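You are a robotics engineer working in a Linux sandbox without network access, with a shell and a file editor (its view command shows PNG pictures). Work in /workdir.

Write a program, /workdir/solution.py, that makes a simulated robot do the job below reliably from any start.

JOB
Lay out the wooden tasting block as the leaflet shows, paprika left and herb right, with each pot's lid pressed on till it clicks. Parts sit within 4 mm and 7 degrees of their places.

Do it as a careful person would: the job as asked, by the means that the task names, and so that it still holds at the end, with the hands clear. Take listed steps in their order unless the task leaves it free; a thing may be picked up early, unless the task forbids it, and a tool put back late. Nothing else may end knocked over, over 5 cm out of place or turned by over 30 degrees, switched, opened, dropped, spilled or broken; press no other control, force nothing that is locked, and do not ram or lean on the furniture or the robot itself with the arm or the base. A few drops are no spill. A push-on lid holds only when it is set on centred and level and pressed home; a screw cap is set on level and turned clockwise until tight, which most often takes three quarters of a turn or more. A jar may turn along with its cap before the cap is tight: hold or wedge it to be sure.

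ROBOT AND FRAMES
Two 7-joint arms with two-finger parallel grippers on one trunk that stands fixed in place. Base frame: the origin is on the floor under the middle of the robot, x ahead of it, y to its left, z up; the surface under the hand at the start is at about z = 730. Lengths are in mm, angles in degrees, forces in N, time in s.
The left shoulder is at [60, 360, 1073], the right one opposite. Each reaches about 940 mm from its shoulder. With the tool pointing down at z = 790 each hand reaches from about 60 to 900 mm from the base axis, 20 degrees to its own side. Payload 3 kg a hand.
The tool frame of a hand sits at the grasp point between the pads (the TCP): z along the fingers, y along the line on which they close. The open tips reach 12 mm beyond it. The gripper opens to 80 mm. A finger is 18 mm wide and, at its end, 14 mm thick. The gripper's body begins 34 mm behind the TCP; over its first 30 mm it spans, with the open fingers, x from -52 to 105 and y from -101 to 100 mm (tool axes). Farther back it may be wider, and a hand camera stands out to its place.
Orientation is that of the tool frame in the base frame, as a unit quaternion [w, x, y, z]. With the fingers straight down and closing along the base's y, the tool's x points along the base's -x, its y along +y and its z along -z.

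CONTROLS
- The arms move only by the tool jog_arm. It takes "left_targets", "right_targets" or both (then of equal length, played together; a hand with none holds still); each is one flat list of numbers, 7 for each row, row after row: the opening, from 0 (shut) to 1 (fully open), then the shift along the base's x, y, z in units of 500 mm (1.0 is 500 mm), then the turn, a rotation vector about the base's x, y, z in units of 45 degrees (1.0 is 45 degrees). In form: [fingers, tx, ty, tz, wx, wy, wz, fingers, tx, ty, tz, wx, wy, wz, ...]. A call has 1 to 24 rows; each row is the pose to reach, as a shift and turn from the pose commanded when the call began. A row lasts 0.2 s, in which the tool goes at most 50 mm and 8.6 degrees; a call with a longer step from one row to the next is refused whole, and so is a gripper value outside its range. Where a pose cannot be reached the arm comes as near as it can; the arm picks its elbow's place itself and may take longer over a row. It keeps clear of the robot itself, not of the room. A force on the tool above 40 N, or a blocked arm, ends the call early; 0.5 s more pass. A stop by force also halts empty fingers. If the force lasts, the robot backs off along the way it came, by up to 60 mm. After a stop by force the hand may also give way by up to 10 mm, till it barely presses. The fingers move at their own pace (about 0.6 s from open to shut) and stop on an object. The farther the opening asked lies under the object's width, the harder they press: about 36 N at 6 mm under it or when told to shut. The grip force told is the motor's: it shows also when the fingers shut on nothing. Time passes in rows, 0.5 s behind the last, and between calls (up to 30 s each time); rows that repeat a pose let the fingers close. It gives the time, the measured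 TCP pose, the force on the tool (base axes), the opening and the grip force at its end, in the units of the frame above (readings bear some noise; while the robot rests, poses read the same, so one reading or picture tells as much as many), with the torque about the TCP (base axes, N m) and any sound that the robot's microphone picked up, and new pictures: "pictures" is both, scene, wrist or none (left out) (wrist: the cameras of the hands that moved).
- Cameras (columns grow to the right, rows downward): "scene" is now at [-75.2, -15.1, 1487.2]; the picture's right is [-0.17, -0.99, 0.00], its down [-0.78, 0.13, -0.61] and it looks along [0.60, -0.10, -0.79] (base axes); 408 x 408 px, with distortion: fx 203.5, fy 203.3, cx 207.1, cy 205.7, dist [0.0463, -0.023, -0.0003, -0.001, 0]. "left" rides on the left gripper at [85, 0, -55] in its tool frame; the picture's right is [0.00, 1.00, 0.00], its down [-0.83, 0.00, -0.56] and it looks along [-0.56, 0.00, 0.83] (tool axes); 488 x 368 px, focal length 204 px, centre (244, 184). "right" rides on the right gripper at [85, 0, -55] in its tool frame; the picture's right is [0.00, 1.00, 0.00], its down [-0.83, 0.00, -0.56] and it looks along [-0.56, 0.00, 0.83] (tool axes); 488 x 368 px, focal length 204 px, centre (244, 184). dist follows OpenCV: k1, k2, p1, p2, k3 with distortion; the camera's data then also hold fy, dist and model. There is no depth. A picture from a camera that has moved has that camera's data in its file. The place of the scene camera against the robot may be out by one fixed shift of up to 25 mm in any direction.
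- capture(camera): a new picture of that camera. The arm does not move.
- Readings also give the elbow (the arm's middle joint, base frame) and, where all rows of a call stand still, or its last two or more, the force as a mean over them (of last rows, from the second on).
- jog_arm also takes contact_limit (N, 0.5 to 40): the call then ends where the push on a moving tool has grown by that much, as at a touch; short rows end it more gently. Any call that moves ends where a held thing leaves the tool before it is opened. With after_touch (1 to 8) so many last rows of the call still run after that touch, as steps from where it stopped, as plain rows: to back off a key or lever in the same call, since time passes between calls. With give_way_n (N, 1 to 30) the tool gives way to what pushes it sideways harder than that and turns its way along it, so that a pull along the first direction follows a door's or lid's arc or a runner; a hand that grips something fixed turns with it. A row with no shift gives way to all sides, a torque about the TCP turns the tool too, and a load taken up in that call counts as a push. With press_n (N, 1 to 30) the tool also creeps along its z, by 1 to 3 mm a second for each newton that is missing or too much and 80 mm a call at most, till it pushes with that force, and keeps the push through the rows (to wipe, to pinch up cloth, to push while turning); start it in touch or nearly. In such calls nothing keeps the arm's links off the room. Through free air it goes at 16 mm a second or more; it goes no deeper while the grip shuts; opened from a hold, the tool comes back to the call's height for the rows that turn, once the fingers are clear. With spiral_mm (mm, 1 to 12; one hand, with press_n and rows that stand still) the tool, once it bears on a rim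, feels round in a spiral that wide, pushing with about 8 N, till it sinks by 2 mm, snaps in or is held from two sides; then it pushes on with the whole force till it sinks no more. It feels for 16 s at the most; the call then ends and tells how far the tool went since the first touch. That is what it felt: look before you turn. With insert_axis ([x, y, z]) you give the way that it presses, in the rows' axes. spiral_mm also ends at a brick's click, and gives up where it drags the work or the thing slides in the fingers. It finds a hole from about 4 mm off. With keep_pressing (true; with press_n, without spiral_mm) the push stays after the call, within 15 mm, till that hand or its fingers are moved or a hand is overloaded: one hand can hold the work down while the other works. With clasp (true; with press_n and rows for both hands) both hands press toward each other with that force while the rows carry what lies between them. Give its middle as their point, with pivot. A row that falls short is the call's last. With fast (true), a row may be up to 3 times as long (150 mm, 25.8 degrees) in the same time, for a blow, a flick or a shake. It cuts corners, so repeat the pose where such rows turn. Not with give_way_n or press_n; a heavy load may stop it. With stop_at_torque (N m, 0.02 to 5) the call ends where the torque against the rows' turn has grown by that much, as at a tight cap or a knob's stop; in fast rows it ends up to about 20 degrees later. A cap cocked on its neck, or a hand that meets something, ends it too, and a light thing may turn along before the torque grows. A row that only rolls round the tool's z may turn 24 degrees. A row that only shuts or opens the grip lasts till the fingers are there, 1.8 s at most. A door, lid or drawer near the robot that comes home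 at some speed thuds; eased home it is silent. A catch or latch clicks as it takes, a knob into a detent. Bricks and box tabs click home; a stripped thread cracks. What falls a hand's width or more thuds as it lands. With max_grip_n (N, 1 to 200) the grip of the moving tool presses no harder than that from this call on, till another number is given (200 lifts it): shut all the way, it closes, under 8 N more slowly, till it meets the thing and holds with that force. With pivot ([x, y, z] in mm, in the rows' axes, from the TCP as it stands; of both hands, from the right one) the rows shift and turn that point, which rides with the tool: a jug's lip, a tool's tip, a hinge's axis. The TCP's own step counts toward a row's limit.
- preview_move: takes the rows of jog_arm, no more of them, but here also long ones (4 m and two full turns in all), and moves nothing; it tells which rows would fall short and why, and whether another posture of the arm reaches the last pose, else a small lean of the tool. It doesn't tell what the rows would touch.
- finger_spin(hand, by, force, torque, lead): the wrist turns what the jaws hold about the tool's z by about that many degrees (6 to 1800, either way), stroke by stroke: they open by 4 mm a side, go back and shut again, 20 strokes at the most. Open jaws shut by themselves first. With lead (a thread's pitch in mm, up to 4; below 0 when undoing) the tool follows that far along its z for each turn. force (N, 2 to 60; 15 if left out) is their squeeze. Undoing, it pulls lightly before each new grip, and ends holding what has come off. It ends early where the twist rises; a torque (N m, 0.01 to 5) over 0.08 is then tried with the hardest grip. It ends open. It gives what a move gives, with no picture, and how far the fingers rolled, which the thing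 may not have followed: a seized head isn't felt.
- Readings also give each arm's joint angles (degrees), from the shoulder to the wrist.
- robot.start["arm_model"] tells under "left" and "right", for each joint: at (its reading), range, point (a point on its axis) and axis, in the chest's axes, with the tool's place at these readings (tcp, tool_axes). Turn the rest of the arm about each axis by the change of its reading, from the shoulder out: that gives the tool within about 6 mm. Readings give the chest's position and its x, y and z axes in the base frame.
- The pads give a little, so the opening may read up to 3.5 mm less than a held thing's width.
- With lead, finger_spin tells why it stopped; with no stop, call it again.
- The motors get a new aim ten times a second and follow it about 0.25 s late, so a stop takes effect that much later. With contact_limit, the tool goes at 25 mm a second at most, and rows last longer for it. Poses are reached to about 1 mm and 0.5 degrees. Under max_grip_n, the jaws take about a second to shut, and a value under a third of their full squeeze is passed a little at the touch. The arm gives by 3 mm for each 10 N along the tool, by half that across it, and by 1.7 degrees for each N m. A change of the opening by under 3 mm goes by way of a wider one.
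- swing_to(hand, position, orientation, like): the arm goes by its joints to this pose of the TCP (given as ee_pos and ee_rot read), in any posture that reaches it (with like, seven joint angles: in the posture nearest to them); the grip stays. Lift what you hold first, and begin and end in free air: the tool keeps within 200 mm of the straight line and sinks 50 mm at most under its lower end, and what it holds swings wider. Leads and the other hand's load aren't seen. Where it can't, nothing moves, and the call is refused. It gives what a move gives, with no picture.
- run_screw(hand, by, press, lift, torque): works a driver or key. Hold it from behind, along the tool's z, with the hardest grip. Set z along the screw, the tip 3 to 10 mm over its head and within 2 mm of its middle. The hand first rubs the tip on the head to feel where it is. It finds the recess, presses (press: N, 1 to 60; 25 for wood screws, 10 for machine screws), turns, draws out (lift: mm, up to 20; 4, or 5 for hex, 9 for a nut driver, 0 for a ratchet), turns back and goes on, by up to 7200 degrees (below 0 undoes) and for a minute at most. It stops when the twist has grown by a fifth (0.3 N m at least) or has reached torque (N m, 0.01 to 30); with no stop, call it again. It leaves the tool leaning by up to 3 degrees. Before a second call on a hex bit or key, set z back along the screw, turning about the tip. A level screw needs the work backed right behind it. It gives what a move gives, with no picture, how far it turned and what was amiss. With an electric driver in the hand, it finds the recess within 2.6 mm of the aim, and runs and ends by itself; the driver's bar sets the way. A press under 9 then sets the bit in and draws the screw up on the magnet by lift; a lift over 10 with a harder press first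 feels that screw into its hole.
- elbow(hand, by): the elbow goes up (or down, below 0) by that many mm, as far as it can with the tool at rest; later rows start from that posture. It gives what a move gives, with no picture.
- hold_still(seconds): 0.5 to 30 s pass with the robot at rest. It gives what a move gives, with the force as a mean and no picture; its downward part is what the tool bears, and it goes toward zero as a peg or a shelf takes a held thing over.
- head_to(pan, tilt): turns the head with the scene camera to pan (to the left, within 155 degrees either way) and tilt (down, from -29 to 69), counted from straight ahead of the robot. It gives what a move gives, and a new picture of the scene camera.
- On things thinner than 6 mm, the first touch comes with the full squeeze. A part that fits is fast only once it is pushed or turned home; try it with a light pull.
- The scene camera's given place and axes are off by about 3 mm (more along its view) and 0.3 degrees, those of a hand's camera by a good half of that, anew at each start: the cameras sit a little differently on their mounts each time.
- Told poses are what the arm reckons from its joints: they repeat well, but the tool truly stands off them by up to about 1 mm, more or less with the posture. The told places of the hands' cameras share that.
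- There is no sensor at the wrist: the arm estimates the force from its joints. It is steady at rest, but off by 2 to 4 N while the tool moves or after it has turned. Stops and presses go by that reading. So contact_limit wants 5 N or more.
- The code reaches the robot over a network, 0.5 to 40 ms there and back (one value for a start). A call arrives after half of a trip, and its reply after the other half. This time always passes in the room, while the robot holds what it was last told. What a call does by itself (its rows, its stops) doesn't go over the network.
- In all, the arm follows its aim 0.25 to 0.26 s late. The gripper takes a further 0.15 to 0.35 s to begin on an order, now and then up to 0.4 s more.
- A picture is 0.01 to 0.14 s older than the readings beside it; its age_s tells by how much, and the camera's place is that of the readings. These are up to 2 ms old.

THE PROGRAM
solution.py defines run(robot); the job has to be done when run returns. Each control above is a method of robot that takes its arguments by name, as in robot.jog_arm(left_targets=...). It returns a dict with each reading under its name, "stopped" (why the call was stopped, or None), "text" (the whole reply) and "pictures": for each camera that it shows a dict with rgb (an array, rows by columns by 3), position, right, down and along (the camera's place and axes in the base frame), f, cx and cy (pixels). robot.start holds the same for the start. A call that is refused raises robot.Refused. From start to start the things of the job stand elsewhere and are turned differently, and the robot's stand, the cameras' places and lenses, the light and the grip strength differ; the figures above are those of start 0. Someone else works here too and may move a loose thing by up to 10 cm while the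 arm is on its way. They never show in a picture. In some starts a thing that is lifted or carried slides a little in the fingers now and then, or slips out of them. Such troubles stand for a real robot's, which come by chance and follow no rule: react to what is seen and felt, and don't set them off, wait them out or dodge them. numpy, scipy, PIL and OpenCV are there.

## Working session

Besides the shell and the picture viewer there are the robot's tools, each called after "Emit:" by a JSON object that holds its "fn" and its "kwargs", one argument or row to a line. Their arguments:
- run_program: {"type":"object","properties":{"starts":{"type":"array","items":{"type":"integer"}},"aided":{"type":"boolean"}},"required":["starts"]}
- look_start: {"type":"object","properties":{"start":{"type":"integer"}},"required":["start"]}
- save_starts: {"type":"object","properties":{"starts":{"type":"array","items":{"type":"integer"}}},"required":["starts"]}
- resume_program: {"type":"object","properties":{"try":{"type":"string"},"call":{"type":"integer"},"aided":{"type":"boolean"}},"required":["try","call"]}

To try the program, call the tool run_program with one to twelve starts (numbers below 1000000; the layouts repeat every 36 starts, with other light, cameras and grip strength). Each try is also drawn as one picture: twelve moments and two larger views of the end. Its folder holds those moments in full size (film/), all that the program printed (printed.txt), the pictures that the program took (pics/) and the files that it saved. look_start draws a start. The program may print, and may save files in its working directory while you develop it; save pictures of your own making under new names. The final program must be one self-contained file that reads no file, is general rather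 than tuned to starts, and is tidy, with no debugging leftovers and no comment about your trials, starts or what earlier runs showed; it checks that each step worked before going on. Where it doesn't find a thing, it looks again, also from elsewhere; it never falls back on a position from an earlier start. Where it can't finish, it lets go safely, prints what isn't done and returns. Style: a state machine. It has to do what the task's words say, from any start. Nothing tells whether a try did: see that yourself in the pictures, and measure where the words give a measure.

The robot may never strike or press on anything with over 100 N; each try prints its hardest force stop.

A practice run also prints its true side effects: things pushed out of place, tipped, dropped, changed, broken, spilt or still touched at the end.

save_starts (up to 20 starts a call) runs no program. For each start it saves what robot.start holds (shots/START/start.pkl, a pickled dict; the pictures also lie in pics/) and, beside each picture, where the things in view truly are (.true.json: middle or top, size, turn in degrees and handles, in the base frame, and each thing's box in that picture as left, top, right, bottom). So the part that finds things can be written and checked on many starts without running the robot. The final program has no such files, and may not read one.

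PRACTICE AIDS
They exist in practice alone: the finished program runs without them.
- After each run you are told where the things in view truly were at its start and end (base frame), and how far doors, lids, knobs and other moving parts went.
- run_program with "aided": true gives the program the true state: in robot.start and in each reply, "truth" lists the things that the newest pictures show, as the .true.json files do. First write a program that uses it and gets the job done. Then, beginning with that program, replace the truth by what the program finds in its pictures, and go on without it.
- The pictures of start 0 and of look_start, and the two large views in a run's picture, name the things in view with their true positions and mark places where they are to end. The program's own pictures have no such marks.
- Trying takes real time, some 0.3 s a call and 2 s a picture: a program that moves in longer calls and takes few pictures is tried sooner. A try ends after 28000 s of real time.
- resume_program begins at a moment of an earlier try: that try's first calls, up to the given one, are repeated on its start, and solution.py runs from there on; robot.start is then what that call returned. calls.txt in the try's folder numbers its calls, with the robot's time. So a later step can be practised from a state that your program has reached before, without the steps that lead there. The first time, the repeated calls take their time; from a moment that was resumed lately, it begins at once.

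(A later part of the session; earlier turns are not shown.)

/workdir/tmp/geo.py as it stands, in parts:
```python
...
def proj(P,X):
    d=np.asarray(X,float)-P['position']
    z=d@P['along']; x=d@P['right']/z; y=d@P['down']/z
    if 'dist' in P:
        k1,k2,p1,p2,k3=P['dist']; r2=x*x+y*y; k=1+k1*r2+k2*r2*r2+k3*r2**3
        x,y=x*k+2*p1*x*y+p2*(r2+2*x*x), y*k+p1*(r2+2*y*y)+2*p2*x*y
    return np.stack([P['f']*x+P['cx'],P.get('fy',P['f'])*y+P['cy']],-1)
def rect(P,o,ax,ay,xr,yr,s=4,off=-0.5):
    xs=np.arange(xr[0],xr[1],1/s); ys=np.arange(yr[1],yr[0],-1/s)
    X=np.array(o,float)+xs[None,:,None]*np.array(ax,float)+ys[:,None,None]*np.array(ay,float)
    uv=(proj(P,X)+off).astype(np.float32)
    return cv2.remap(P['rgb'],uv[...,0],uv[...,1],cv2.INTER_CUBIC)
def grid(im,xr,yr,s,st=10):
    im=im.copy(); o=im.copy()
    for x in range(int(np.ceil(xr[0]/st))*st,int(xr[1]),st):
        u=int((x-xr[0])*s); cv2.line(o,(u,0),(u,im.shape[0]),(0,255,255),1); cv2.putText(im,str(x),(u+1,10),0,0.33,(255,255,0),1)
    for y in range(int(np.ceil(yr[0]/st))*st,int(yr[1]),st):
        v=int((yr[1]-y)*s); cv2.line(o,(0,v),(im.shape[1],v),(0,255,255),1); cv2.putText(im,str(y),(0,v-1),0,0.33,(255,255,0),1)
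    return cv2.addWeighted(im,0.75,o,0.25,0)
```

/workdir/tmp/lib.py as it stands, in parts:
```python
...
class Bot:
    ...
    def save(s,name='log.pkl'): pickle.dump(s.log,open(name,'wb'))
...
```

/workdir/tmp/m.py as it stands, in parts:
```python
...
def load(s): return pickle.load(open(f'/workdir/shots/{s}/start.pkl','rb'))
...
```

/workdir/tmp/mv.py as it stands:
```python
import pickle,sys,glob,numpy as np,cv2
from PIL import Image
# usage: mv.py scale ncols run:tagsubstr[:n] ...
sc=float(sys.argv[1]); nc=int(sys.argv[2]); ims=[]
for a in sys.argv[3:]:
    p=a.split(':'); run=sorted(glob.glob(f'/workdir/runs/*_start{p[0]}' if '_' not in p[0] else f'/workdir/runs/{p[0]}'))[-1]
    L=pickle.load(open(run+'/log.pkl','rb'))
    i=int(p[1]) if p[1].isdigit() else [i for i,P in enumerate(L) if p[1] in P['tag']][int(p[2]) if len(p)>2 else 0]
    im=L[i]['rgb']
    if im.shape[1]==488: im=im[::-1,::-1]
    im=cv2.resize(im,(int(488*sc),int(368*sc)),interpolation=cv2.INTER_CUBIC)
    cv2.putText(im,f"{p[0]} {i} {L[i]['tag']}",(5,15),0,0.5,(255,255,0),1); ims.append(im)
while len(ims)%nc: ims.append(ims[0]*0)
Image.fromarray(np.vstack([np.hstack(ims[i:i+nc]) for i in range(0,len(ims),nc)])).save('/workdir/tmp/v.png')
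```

```bash
cd /workdir && cat tmp/geo.py tmp/lib.py tmp/truth.py tmp/p1.py; ls shots/0 shots/0/pics; cat shots/0/pics/*left*.true.json | head -c 2500; python3 - <<'E'
import pickle
L=pickle.load(open('/workdir/runs/011_start38/log.pkl','rb'))
print(len(L)); print([ (i,P['tag']) for i,P in enumerate(L)][:20]); print({k:v for k,v in L[0].items() if k not in('rgb','truth')})
print(L[0]['truth'][:4])
E
```

```text
import pickle,numpy as np,cv2
from PIL import Image
def proj(P,X):
    d=np.asarray(X,float)-P['position']
    z=d@P['along']; x=d@P['right']/z; y=d@P['down']/z
    if 'dist' in P:
        k1,k2,p1,p2,k3=P['dist']; r2=x*x+y*y; k=1+k1*r2+k2*r2*r2+k3*r2**3
        x,y=x*k+2*p1*x*y+p2*(r2+2*x*x), y*k+p1*(r2+2*y*y)+2*p2*x*y
    return np.stack([P['f']*x+P['cx'],P.get('fy',P['f'])*y+P['cy']],-1)
def rect(P,o,ax,ay,xr,yr,s=4,off=-0.5):
    xs=np.arange(xr[0],xr[1],1/s); ys=np.arange(yr[1],yr[0],-1/s)
    X=np.array(o,float)+xs[None,:,None]*np.array(ax,float)+ys[:,None,None]*np.array(ay,float)
    uv=(proj(P,X)+off).astype(np.float32)
    return cv2.remap(P['rgb'],uv[...,0],uv[...,1],cv2.INTER_CUBIC)
def grid(im,xr,yr,s,st=10):
    im=im.copy(); o=im.copy()
    for x in range(int(np.ceil(xr[0]/st))*st,int(xr[1]),st):
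        u=int((x-xr[0])*s); cv2.line(o,(u,0),(u,im.shape[0]),(0,255,255),1); cv2.putText(im,str(x),(u+1,10),0,0.33,(255,255,0),1)
    for y in range(int(np.ceil(yr[0]/st))*st,int(yr[1]),st):
        v=int((yr[1]-y)*s); cv2.line(o,(0,v),(im.shape[1],v),(0,255,255),1); cv2.putText(im,str(y),(0,v-1),0,0.33,(255,255,0),1)
    return cv2.addWeighted(im,0.75,o,0.25,0)
import numpy as np, cv2, pickle
from scipy.spatial.transform import Rotation as Rot
def quat2R(q): return Rot.from_quat([q[1],q[2],q[3],q[0]]).as_matrix()
def R2quat(R):
    q=Rot.from_matrix(R).as_quat(); return [float(q[3]),float(q[0]),float(q[1]),float(q[2])]
DOWN=np.diag([-1.,1,-1])
def Rz(a): return Rot.from_euler('z',a,degrees=True).as_matrix()
def Ry(a): return Rot.from_euler('y',a,degrees=True).as_matrix()
def Rx(a): return Rot.from_euler('x',a,degrees=True).as_matrix()
class Bot:
    def __init__(s,robot):
        s.r=robot; s.last=robot.start; s.op={h:min(1,robot.start[h+'_opening']/80) for h in('left','right')}; s.log=[]
    def pos(s,h): return np.array(s.last[h+'_ee_pos'],float)
    def rot(s,h): return quat2R(s.last[h+'_ee_rot'])
    def upd(s,r,tag=''):
        s.last=r; return r
    def move(s,h,p=None,R=None,op=None,step=45,astep=8,hold=0,**kw):
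        p=s.pos(h) if p is None else np.array(p,float); R=s.rot(h) if R is None else R
        if op is not None: s.op[h]=op/80
        d=p-s.pos(h); w=Rot.from_matrix(R@s.rot(h).T).as_rotvec(degrees=True)
        n=max(1,int(np.ceil(max(np.linalg.norm(d)/step,np.linalg.norm(w)/astep))))
        if n+hold>24:
            f=20/n
            s.move(h,s.pos(h)+d*f*0.999,Rot.from_rotvec(w*f*0.999,degrees=True).as_matrix()@s.rot(h),step=step,astep=astep)
            return s.move(h,p,R,step=step,astep=astep,hold=hold,**kw)
        rows=[]
        for i in list(range(1,n+1))+[n]*hold:
            rows+=[s.op[h]]+list(d*i/n/500)+list(w*i/n/45)
        r=s.upd(s.r.jog_arm(**{h+'_targets':[float(x) for x in rows]},**kw))
        if r['stopped']: print('STOP',r['stopped'])
        return r
    def snap(s,h,tag):
        r=s.r.capture(camera=h); P=dict(r['pictures'][h]); P['tag']=tag
        P['ee']=(s.pos(h) if h!='scene' else None); P['R']=(s.rot(h) if h!='scene' else None); P['truth']=r.get('truth')
        s.log.append(P); return P
    def save(s,name='log.pkl'): pickle.dump(s.log,open(name,'wb'))
class Arm:
    def __init__(s,m,chest):
        s.q0=np.radians(m['at']); s.lim=np.radians(m['range']); s.pt=np.array(m['point'])+chest; s.ax=np.array(m['axis'],float)
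        s.ax/=np.linalg.norm(s.ax,axis=1)[:,None]
        s.tcp=np.array(m['tcp'])+chest; s.R0=Rot.from_matrix(np.array(m['tool_axes']).T).as_matrix()
    def fk(s,q):
        Rs=Rot.from_rotvec(s.ax*(q-s.q0)[:,None]).as_matrix()
        R=np.eye(3); t=np.zeros(3); P=[];A=[]
        for i in range(7):
            P.append(R@s.pt[i]+t); A.append(R@s.ax[i])
            t=t+R@(s.pt[i]-Rs[i]@s.pt[i]); R=R@Rs[i]
        return R@s.tcp+t,R@s.R0,np.array(P),np.array(A)
    def swivel(s,P):
        u=P[4]-P[0]; u/=np.linalg.norm(u); side=np.cross([0,0,1.],u); side/=np.linalg.norm(side); up=np.cross(u,side)
        e=P[3]-P[0]; return np.arctan2(e@side,e@up)
    def ik(s,p,R,q,sw=0.):
        q=np.array(q,float)
        for it in range(60):
            t,Rt,P,A=s.fk(q)
            J=np.vstack([np.cross(A,t-P).T/300,A.T,np.zeros((1,7))])
            s0=s.swivel(P)
            for j in range(4):
                dq=q.copy(); dq[j]+=1e-4; J[6,j]=(s.swivel(s.fk(dq)[2])-s0)/1e-4
            e=np.r_[(p-t)/300,Rot.from_matrix(R@Rt.T).as_rotvec(),np.radians(sw)-s0]
            if np.abs(e).max()<1e-4: return q
            d=np.linalg.solve(J.T@J+1e-4*np.eye(7),J.T@e); q=q+d*min(1,0.4/np.abs(d).max())
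        return None
import json,pickle,numpy as np
def things(s):
    T={}; seen=set()
    for c in ['scene','left','right']:
        for t in json.load(open(f'/workdir/shots/{s}/pics/000_{c}.true.json'))['things']:
            k=(t['name'],tuple(t['centre']))
            if k in seen: continue
            seen.add(k); T.setdefault(t['name'],[]).append(t)
    return T
import sys,time; sys.path[:0]=['/workdir/src','/workdir/tmp']
from b_motion import *
from c_plan import *
from truth import *
class R: pass
t0=time.time()
for s in (range(36) if len(sys.argv)<2 else map(int,sys.argv[1:])):
    T=things(s); r=R(); r.start=pickle.load(open(f'/workdir/shots/{s}/start.pkl','rb')); body=Body(r); arms=list(body.arms.values())
    B=T['tasting block'][0]; B=planar(*B['centre'][:2],764,B['yaw'])
    H=[planar(*T[n][0]['centre'][:2],760,T[n][0]['yaw'])@shift(-34,-18) for n in('herb sign','paprika sign')]
    board=planar(*(H[0][:2,3]+H[1][:2,3])/2,740,yaw_of(H[0]))@shift(0,75)
    parts=[]
    for Hh,fl,sg in zip(H,(['herb','paprika','herb'],['paprika','herb','paprika']),('herb','paprika')):
        for o,f in zip(HOLDER_OPENINGS['cracker'],fl): parts.append(Part('cracker',f,Hh@shift(o[0],o[1],-16)))
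        parts.append(Part('sign',sg,Hh@shift(34,18,-16))); parts.append(Part('spoon',None,Hh@shift(67,-18,-16)))
    for k,f,n in [('pot','paprika','paprika dip pot'),('pot','herb','herb dip pot'),('lid','paprika','orange pot lid'),('lid','herb','green pot lid')]:
        parts.append(Part(k,f,planar(*T[n][0]['centre'][:2],740,0)))
    fixed=np.vstack([apply(B,slab_points(BLOCK_SIZE)),apply(board,leaflet_points())]+[apply(h,slab_points(HOLDER_SIZE)) for h in H])
    out=[]; done=set()
    for kind,fl in STEPS:
        sgn=-1 if fl=='paprika' else 1
        goals=[B@shift(sgn*o[0],o[1],-BLOCK_DEPTH[kind] if kind!='lid' else -14+38-9) for o in BLOCK_OPENINGS['pot' if kind=='lid' else kind]]
        for goal in goals:
            best=Transfer(np.inf); bp=None
            cands=[p for p in parts if p.kind==kind and p.flavour in(fl,None) and p not in done]
            for p in cands:
                pts=np.vstack([fixed]+[q.points for q in parts if q is not p and not(kind=='lid' and q.kind=='pot' and q.flavour==fl)])
                t=plan_transfer(arms,kind,p.pose,goal,pts,best.cost)
                if t.arm: best=t;bp=p
            if bp is None:
                bp=cands[0]
                t=plan_transfer(arms,kind,bp.pose,planar(550,0,740,0),np.vstack([fixed]+[q.points for q in parts if q is not bp]))
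                out.append(f'{kind[:2]}{fl[0]}:NONE[{t.cost:.0f}]')
            elif best.cost>15: out.append(f'{kind[:2]}{fl[0]}:{best.arm.name[0].upper()}{tool_angles(best.grasp)[1]:.0f}({best.cost:.0f})')
            bp.pose=goal; done.add(bp)
    print(s,*out,flush=True)
print(time.time()-t0)
shots/0:
pics
start.pkl

shots/0/pics:
000_left.json
000_left.png
000_left.true.json
000_right.json
000_right.png
000_right.true.json
000_scene.json
000_scene.png
000_scene.true.json
{"time_s": 0.0, "things": [{"name": "tasting block", "centre": [630.0, -197.0, 752.0], "size": [260.0, 150.0, 24.0], "yaw": -143.0, "tilt": 0, "foot_top_z": [740.0, 764.0], "box": [0, 6, 189, 217]}, {"name": "paprika cracker", "centre": [625.0, -393.0, 777.0], "size": [3.0, 54.0, 67.0], "yaw": -90.0, "tilt": 0, "foot_top_z": [744.0, 811.0]}, {"name": "paprika cracker", "centre": [625.0, 79.0, 777.0], "size": [3.0, 54.0, 67.0], "yaw": -90.0, "tilt": 0, "foot_top_z": [744.0, 811.0], "box": [272, 117, 283, 169]}, {"name": "paprika cracker", "centre": [625.0, -449.0, 777.0], "size": [3.0, 54.0, 67.0], "yaw": -90.0, "tilt": 0, "foot_top_z": [744.0, 811.0]}, {"name": "paprika dip pot", "centre": [833.0, -109.0, 759.0], "size": [44.0, 44.0, 38.0], "yaw": 61.0, "tilt": 0, "foot_top_z": [740.0, 778.0], "box": [160, 221, 187, 249]}, {"name": "tasting spoon", "centre": [607.0, -27.0, 785.0], "size": [21.0, 8.0, 82.0], "yaw": -90.0, "tilt": 0, "foot_top_z": [744.0, 826.0], "box": [183, 121, 204, 143]}, {"name": "paprika sign", "centre": [643.0, -494.0, 776.0], "size": [42.0, 4.0, 64.0], "yaw": -90.0, "tilt": 0, "foot_top_z": [744.0, 808.0]}, {"name": "herb cracker", "centre": [625.0, 107.0, 777.0], "size": [3.0, 54.0, 67.0], "yaw": -90.0, "tilt": 0, "foot_top_z": [744.0, 811.0], "box": [291, 117, 307, 169]}, {"name":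 "herb cracker", "centre": [625.0, -421.0, 777.0], "size": [3.0, 54.0, 67.0], "yaw": -90.0, "tilt": 0, "foot_top_z": [744.0, 811.0]}, {"name": "herb cracker", "centre": [625.0, 51.0, 777.0], "size": [3.0, 54.0, 67.0], "yaw": -90.0, "tilt": 0, "foot_top_z": [744.0, 811.0], "box": [254, 117, 260, 169]}, {"name": "herb dip pot", "centre": [759.0, -515.0, 759.0], "size": [44.0, 44.0, 38.0], "yaw": -117.0, "tilt": 0, "foot_top_z": [740.0, 778.0]}, {"name": "tasting spoon", "centre": [607.0, -527.0, 785.0], "size": [21.0, 8.0, 82.0], "yaw": -90.0, "tilt": 0, "foot_top_z": [744.0, 826.0]}, {"name": "herb sign", "centre": [643.0, 6.0, 776.0], "size": [42.0, 4.0, 64.0], "yaw": -90.0, "tilt": 0, "foot_top_z": [744.0, 808.0], "box": [207, 147, 239, 165]}, {"name": "orange pot lid", "centre": [837.0, -534.0, 746.0], "size": [51.0, 51.0, 12.0], "yaw": -167.0, "tilt": 0, "foot_top_z": [740.0, 752.0]}, {"name": "green pot lid", "centre": [778.0, 41.0, 746.0], "size": [51.0, 51.0, 12.0], "yaw": 125.0, "tilt": 0, "foot_top_z": [740.0, 752.0], "box": [234, 198, 261, 222]}, {"name": "slotted holder", "centre": [625.0, 40.0, 750.0], "size": [170.0, 75.0, 20.0], "yaw": -90.0, 81
[(0, 'survey L'), (1, 'survey M'), (2, 'survey R'), (3, 'prepick cracker paprika'), (4, 'shut cracker paprika'), (5, 'over cracker paprika'), (6, 'hover cracker paprika'), (7, 'after cracker paprika'), (8, 'prepick cracker paprika'), (9, 'shut cracker paprika'), (10, 'over cracker paprika'), (11, 'hover cracker paprika'), (12, 'after cracker paprika'), (13, 'prepick cracker paprika'), (14, 'shut cracker paprika'), (15, 'over cracker paprika'), (16, 'hover cracker paprika'), (17, 'after cracker paprika'), (18, 'prepick cracker herb'), (19, 'shut cracker herb')]
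{'position': array([ 551. ,  141.1, 1076.9]), 'right': array([-1.6e-03,  1.0e+00, -1.0e-04]), 'down': array([0.9447, 0.0015, 0.3278]), 'along': array([ 3.278e-01,  5.000e-04, -9.447e-01]), 'f': 203.6, 'cx': 244.0, 'cy': 184.0, 'age_s': 0.026, 'tag': 'survey L', 't': 6.0, 'ee': array([ 619.7,  141.3, 1000.9]), 'R': array([[-9.65649997e-01, -1.98350151e-03, -2.59838698e-01],
       [-1.98350151e-03,  9.99997998e-01, -2.62198484e-04],
       [ 2.59838698e-01,  2.62198484e-04, -9.65651999e-01]]), 'opening': 80.1, 'hand': 'left'}
[{'name': 'tasting block', 'centre': [705.0, -110.0, 752.0], 'size': [260.0, 150.0, 24.0], 'yaw': -90.0, 'tilt': 0, 'foot_top_z': [740.0, 764.0]}, {'name': 'paprika cracker', 'centre': [675.0, -293.0, 777.0], 'size': [3.0, 54.0, 67.0], 'yaw': -90.0, 'tilt': 0, 'foot_top_z': [744.0, 811.0]}, {'name': 'paprika cracker', 'centre': [675.0, 179.0, 777.0], 'size': [3.0, 54.0, 67.0], 'yaw': -90.0, 'tilt': 0, 'foot_top_z': [744.0, 811.0]}, {'name': 'paprika cracker', 'centre': [675.0, -349.0, 777.0], 'size': [3.0, 54.0, 67.0], 'yaw': -90.0, 'tilt': 0, 'foot_top_z': [744.0, 811.0]}]
```

```bash
cd /workdir && python3 tmp/mv.py 1.3 3 38:0 38:1 38:2 38:3 38:4 38:5 38:6 38:7 38:8
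```

```text
(no output)
```

View /workdir/tmp/v.png

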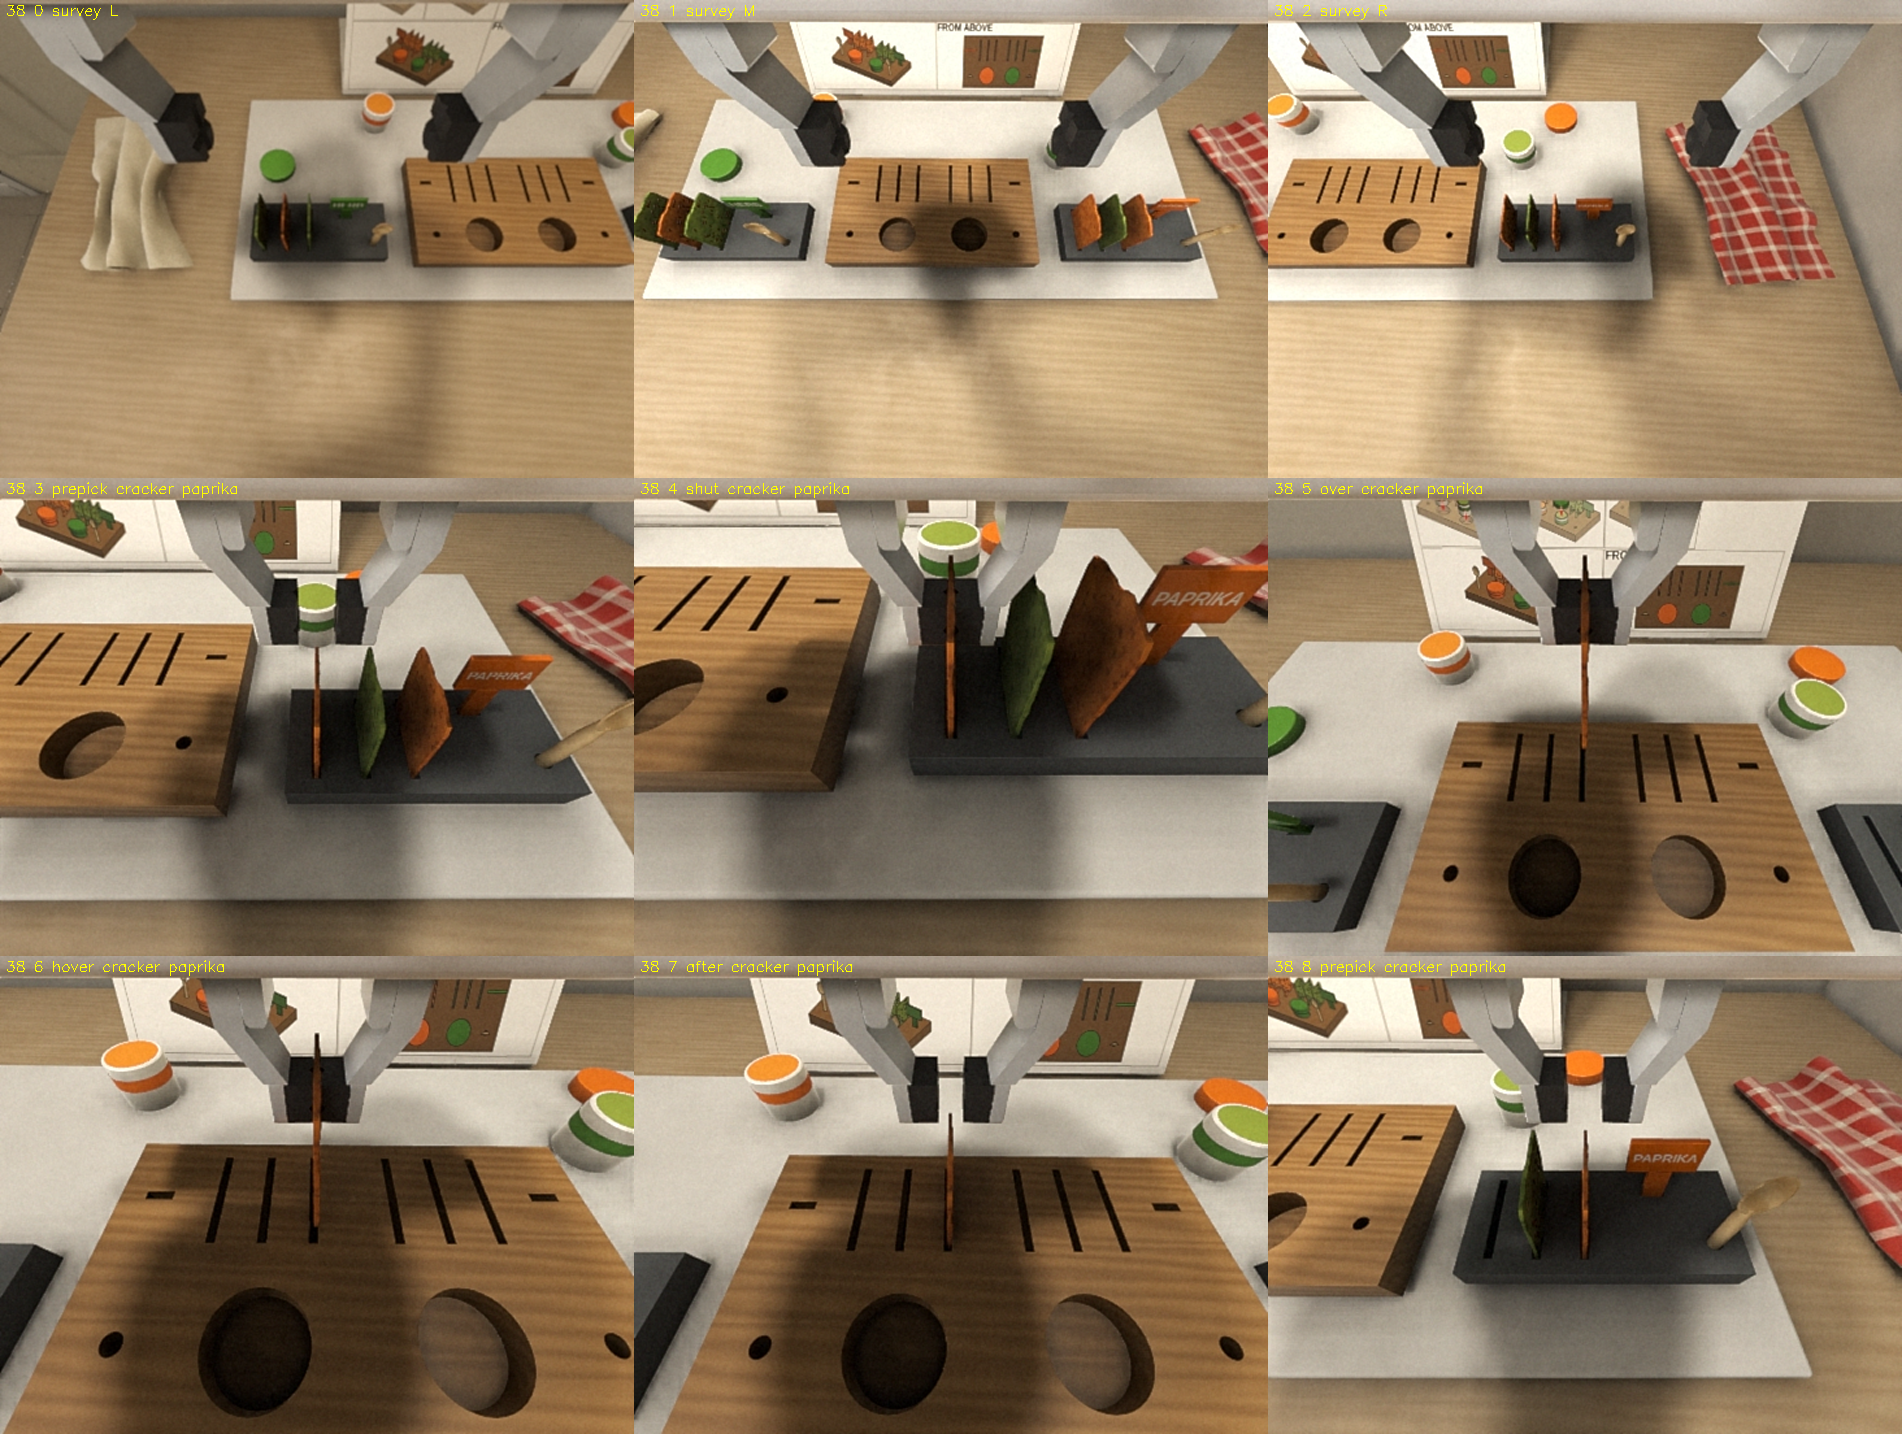

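```bash
cd /workdir && cat > tmp/col.py <<'E'
import sys,glob,pickle; sys.path[:0]=['/workdir/src','/workdir/tmp']
from a_geometry import *
from geo import proj
import matplotlib; matplotlib.use('Agg')
E
python3 -c "import matplotlib; print(matplotlib.__version__)"; python3 - <<'E'
import pickle,glob
for r in sorted(glob.glob('/workdir/runs/01[01]_*')+glob.glob('/workdir/runs/00[89]_*')):
    try:
        L=pickle.load(open(r+'/log.pkl','rb')); print(r[14:],len(L),[P['tag'] for P in L[:3]])
    except Exception as e: print(r,e)
L=pickle.load(open('/workdir/runs/011_start38/log.pkl','rb'))
print(sorted({t['name'] for P in L for t in P['truth']}))
print([t for t in L[1]['truth'] if 'cracker' not in t['name']])
E
python3 tmp/mv.py 1.3 3 38:"prepick pot" 38:"shut pot" 38:"hover pot" 42:"prepick lid" 42:"shut lid" 42:"over lid" 49:"prepick sign" 49:"hover sign" 49:"hover spoon:1"
```

```text
008_start0 109 ['scene0', 'prepick cracker paprika', 'atpick cracker paprika']
009_start37 0 []
009_start40 75 ['scene0', 'survey R', 'survey M']
009_start41 0 []
009_start43 0 []
009_start44 3 ['scene0', 'survey R', 'survey M']
009_start45 0 []
010_start37 74 ['survey L', 'survey M', 'survey R']
010_start41 74 ['survey L', 'survey M', 'survey R']
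010_start43 74 ['survey L', 'survey M', 'survey R']
010_start44 74 ['survey L', 'survey M', 'survey R']
010_start45 73 ['survey L', 'survey M', 'survey R']
010_start71 74 ['survey L', 'survey M', 'survey R']
011_start38 81 ['survey L', 'survey M', 'survey R']
011_start39 79 ['survey L', 'survey M', 'survey R']
011_start42 79 ['survey L', 'survey M', 'survey R']
011_start49 80 ['survey L', 'survey M', 'survey R']
011_start50 79 ['survey L', 'survey M', 'survey R']
011_start53 78 ['survey L', 'survey M', 'survey R']
011_start54 84 ['survey L', 'survey M', 'survey R']
011_start55 1 ['survey L']
011_start59 79 ['survey L', 'survey M', 'survey R']
011_start60 78 ['survey L', 'survey M', 'survey R']
011_start61 80 ['survey L', 'survey M', 'survey R']
011_start65 1 ['survey L']
['cream cloth', 'green pot lid', 'herb cracker', 'herb dip pot', 'herb sign', 'leaflet', 'orange pot lid', 'paprika cracker', 'paprika dip pot', 'paprika sign', 'red cloth', 'slotted holder', 'tasting block', 'tasting spoon', 'white prep board']
[{'name': 'tasting block', 'centre': [705.0, -110.0, 752.0], 'size': [260.0, 150.0, 24.0], 'yaw': -90.0, 'tilt': 0, 'foot_top_z': [740.0, 764.0]}, {'name': 'paprika dip pot', 'centre': [861.0, 53.0, 759.0], 'size': [44.0, 44.0, 38.0], 'yaw': 28.0, 'tilt': 0, 'foot_top_z': [740.0, 778.0]}, {'name': 'tasting spoon', 'centre': [657.0, 73.0, 785.0], 'size': [21.0, 8.0, 82.0], 'yaw': -90.0, 'tilt': 0, 'foot_top_z': [744.0, 826.0]}, {'name': 'paprika sign', 'centre': [693.0, -394.0, 776.0], 'size': [42.0, 4.0, 64.0], 'yaw': -90.0, 'tilt': 0, 'foot_top_z': [744.0, 808.0]}, {'name': 'herb dip pot', 'centre': [798.0, -292.0, 759.0], 'size': [44.0, 44.0, 38.0], 'yaw': 47.0, 'tilt': 0, 'foot_top_z': [740.0, 778.0]}, {'name': 'tasting spoon', 'centre': [657.0, -427.0, 785.0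], 'size': [21.0, 8.0, 82.0], 'yaw': -90.0, 'tilt': 0, 'foot_top_z': [744.0, 826.0]}, {'name': 'herb sign', 'centre': [693.0, 106.0, 776.0], 'size': [42.0, 4.0, 64.0], 'yaw': -90.0, 'tilt': 0, 'foot_top_z': [744.0, 808.0]}, {'name': 'orange pot lid', 'centre': [868.0, -347.0, 746.0], 'size': [51.0, 51.0, 12.0], 'yaw': 90.0, 'tilt': 0, 'foot_top_z': [740.0, 752.0]}, {'name': 'green pot lid', 'centre': [779.0, 199.0, 746.0], 'size': [51.0, 51.0, 12.0], 'yaw': 50.0, 'tilt': 0, 'foot_top_z': [740.0, 752.0]}, {'name': 'white prep board', 'centre': [750.0, -110.0, 735.0], 'size': [720.0, 320.0, 10.0], 'yaw': -90.0, 'tilt': 0, 'foot_top_z': [730.0, 740.0]}]Traceback (most recent call last):
  File "<string>", line 1, in <module>
    import matplotlib; print(matplotlib.__version__)
    ^^^^^^^^^^^^^^^^^
ModuleNotFoundError: No module named 'matplotlib'
```

View /workdir/tmp/v.png

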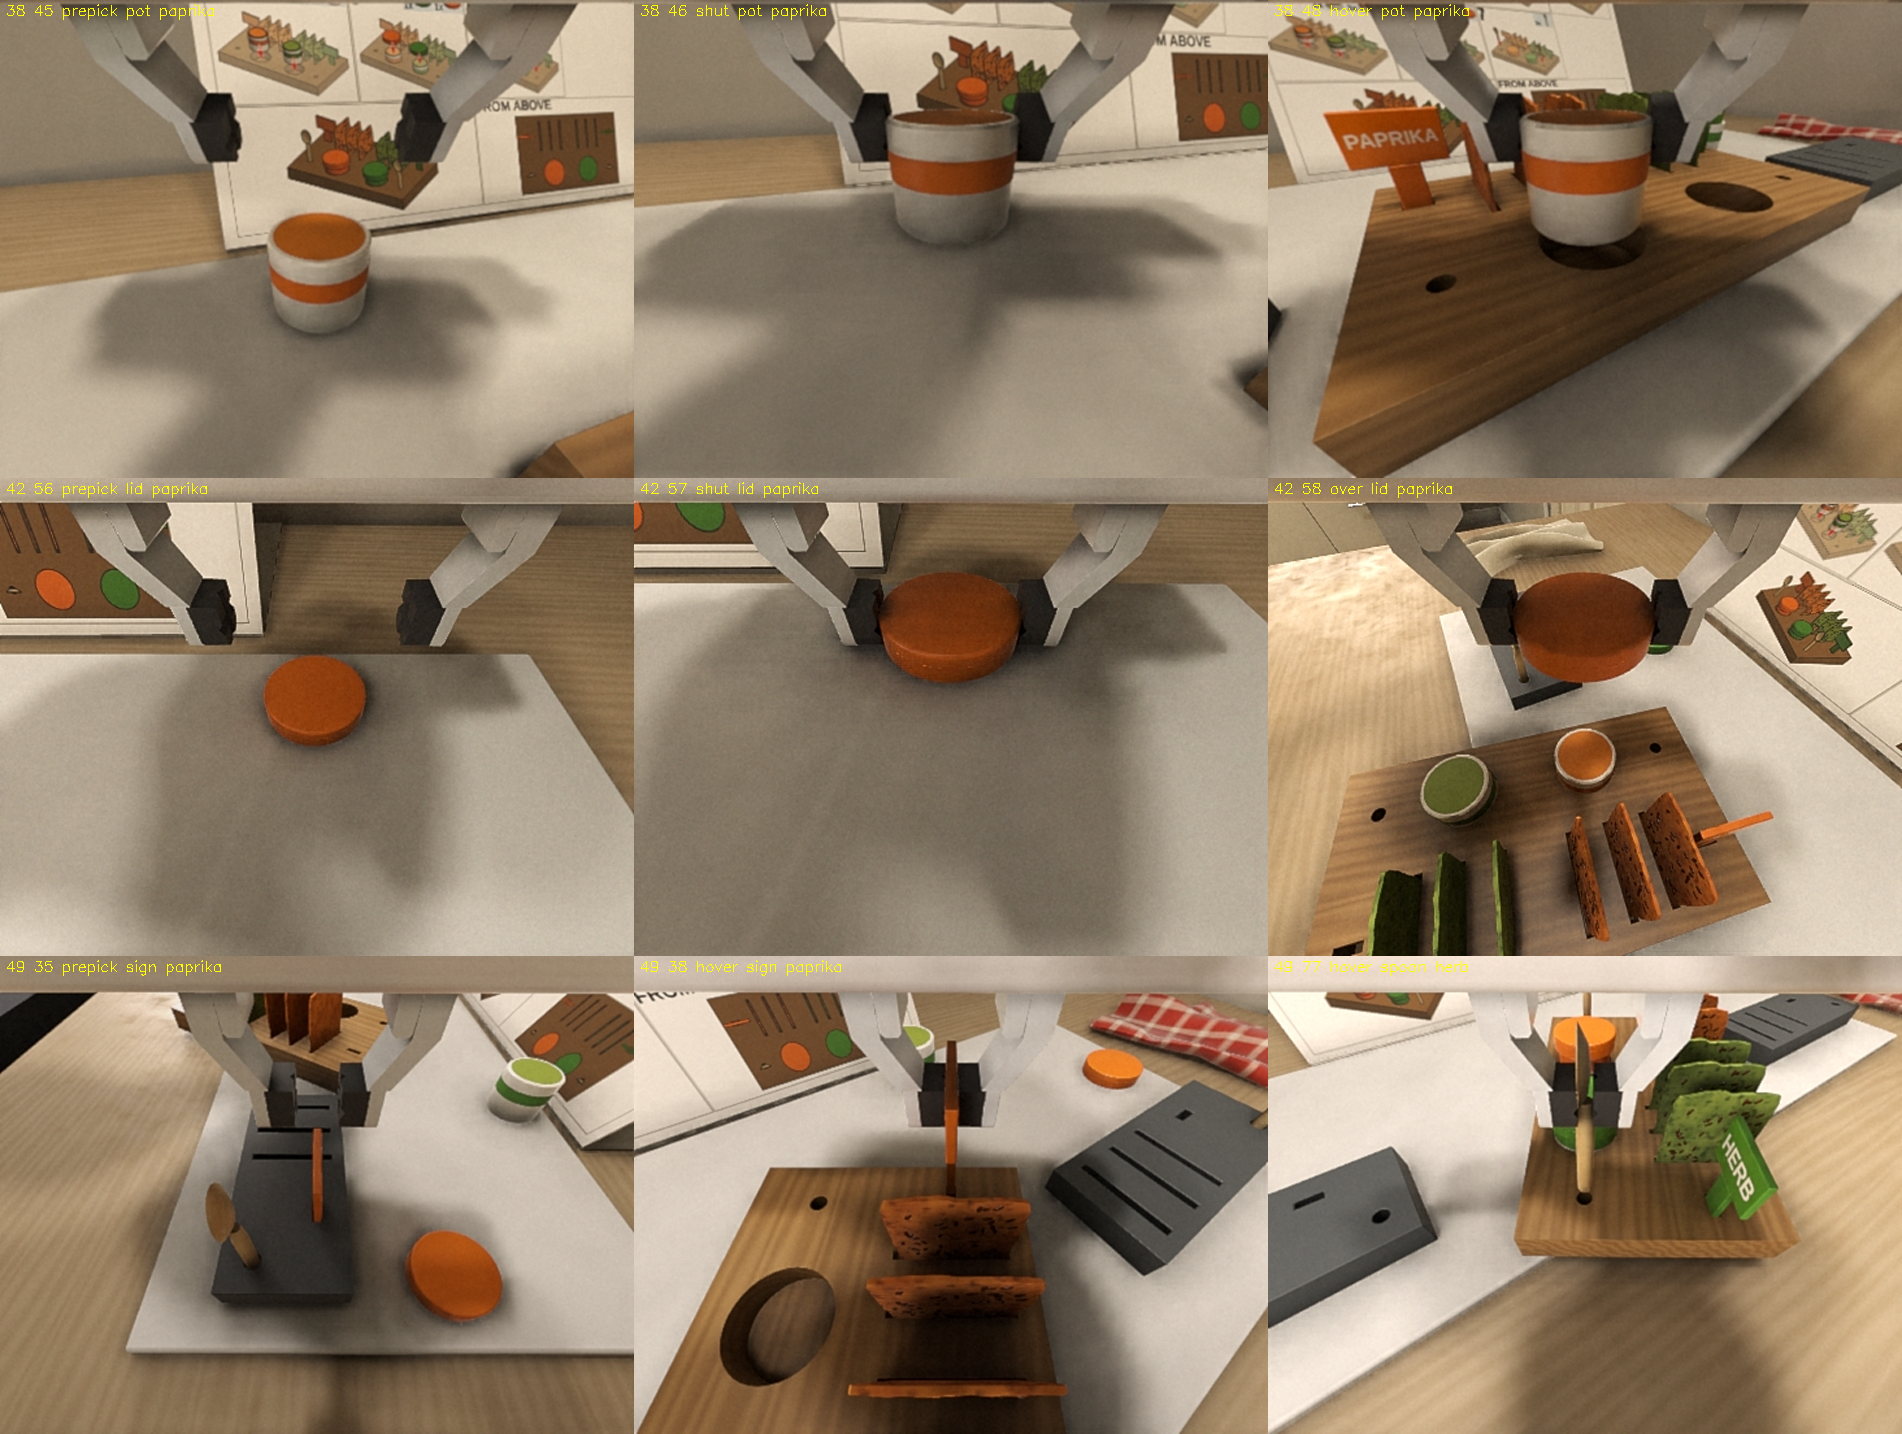

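```bash
cd /workdir && cat > tmp/zoom.py <<'E'
import pickle,sys,glob,numpy as np,cv2
from PIL import Image
sys.path[:0]=['/workdir/tmp']
from geo import *
# side views of pot: rectify on vertical plane at near surface
def L(s): return pickle.load(open(sorted(glob.glob(f'/workdir/runs/*_start{s}'))[-1]+'/log.pkl','rb'))
ims=[]
for s,tag in [(38,'shut pot paprika'),(42,'prepick pot herb'),(49,'prepick pot paprika'),(50,'prepick pot herb')]:
    P=[p for p in L(s) if p['tag']==tag][0]
    t=[t for t in P['truth'] if t['name']==tag.split()[2]+' dip pot'][0]; c=np.array(t['centre'])-[0,0,19]
    d=P['position']-c; a0=np.arctan2(d[1],d[0])
    A,Z=np.meshgrid(np.radians(np.linspace(-80,80,400))+a0,np.arange(45,-5,-1/8))
    X=c+np.stack([22*np.cos(A),22*np.sin(A),Z],-1); uv=(proj(P,X)-0.5).astype(np.float32)
    a=grid(cv2.remap(P['rgb'],uv[...,0],uv[...,1],cv2.INTER_CUBIC),(0,50),(-5,45),8,5)
    b=grid(rect(P,c+[0,0,38],[1,0,0],[0,1,0],(-25,25),(-25,25),8),(-25,25),(-25,25),8,5)
    ims.append(np.vstack([a[:400],b[:400,:400]]))
Image.fromarray(np.hstack(ims)).save('/workdir/tmp/v.png')
E
python3 tmp/zoom.py
```

```text
(no output)
```

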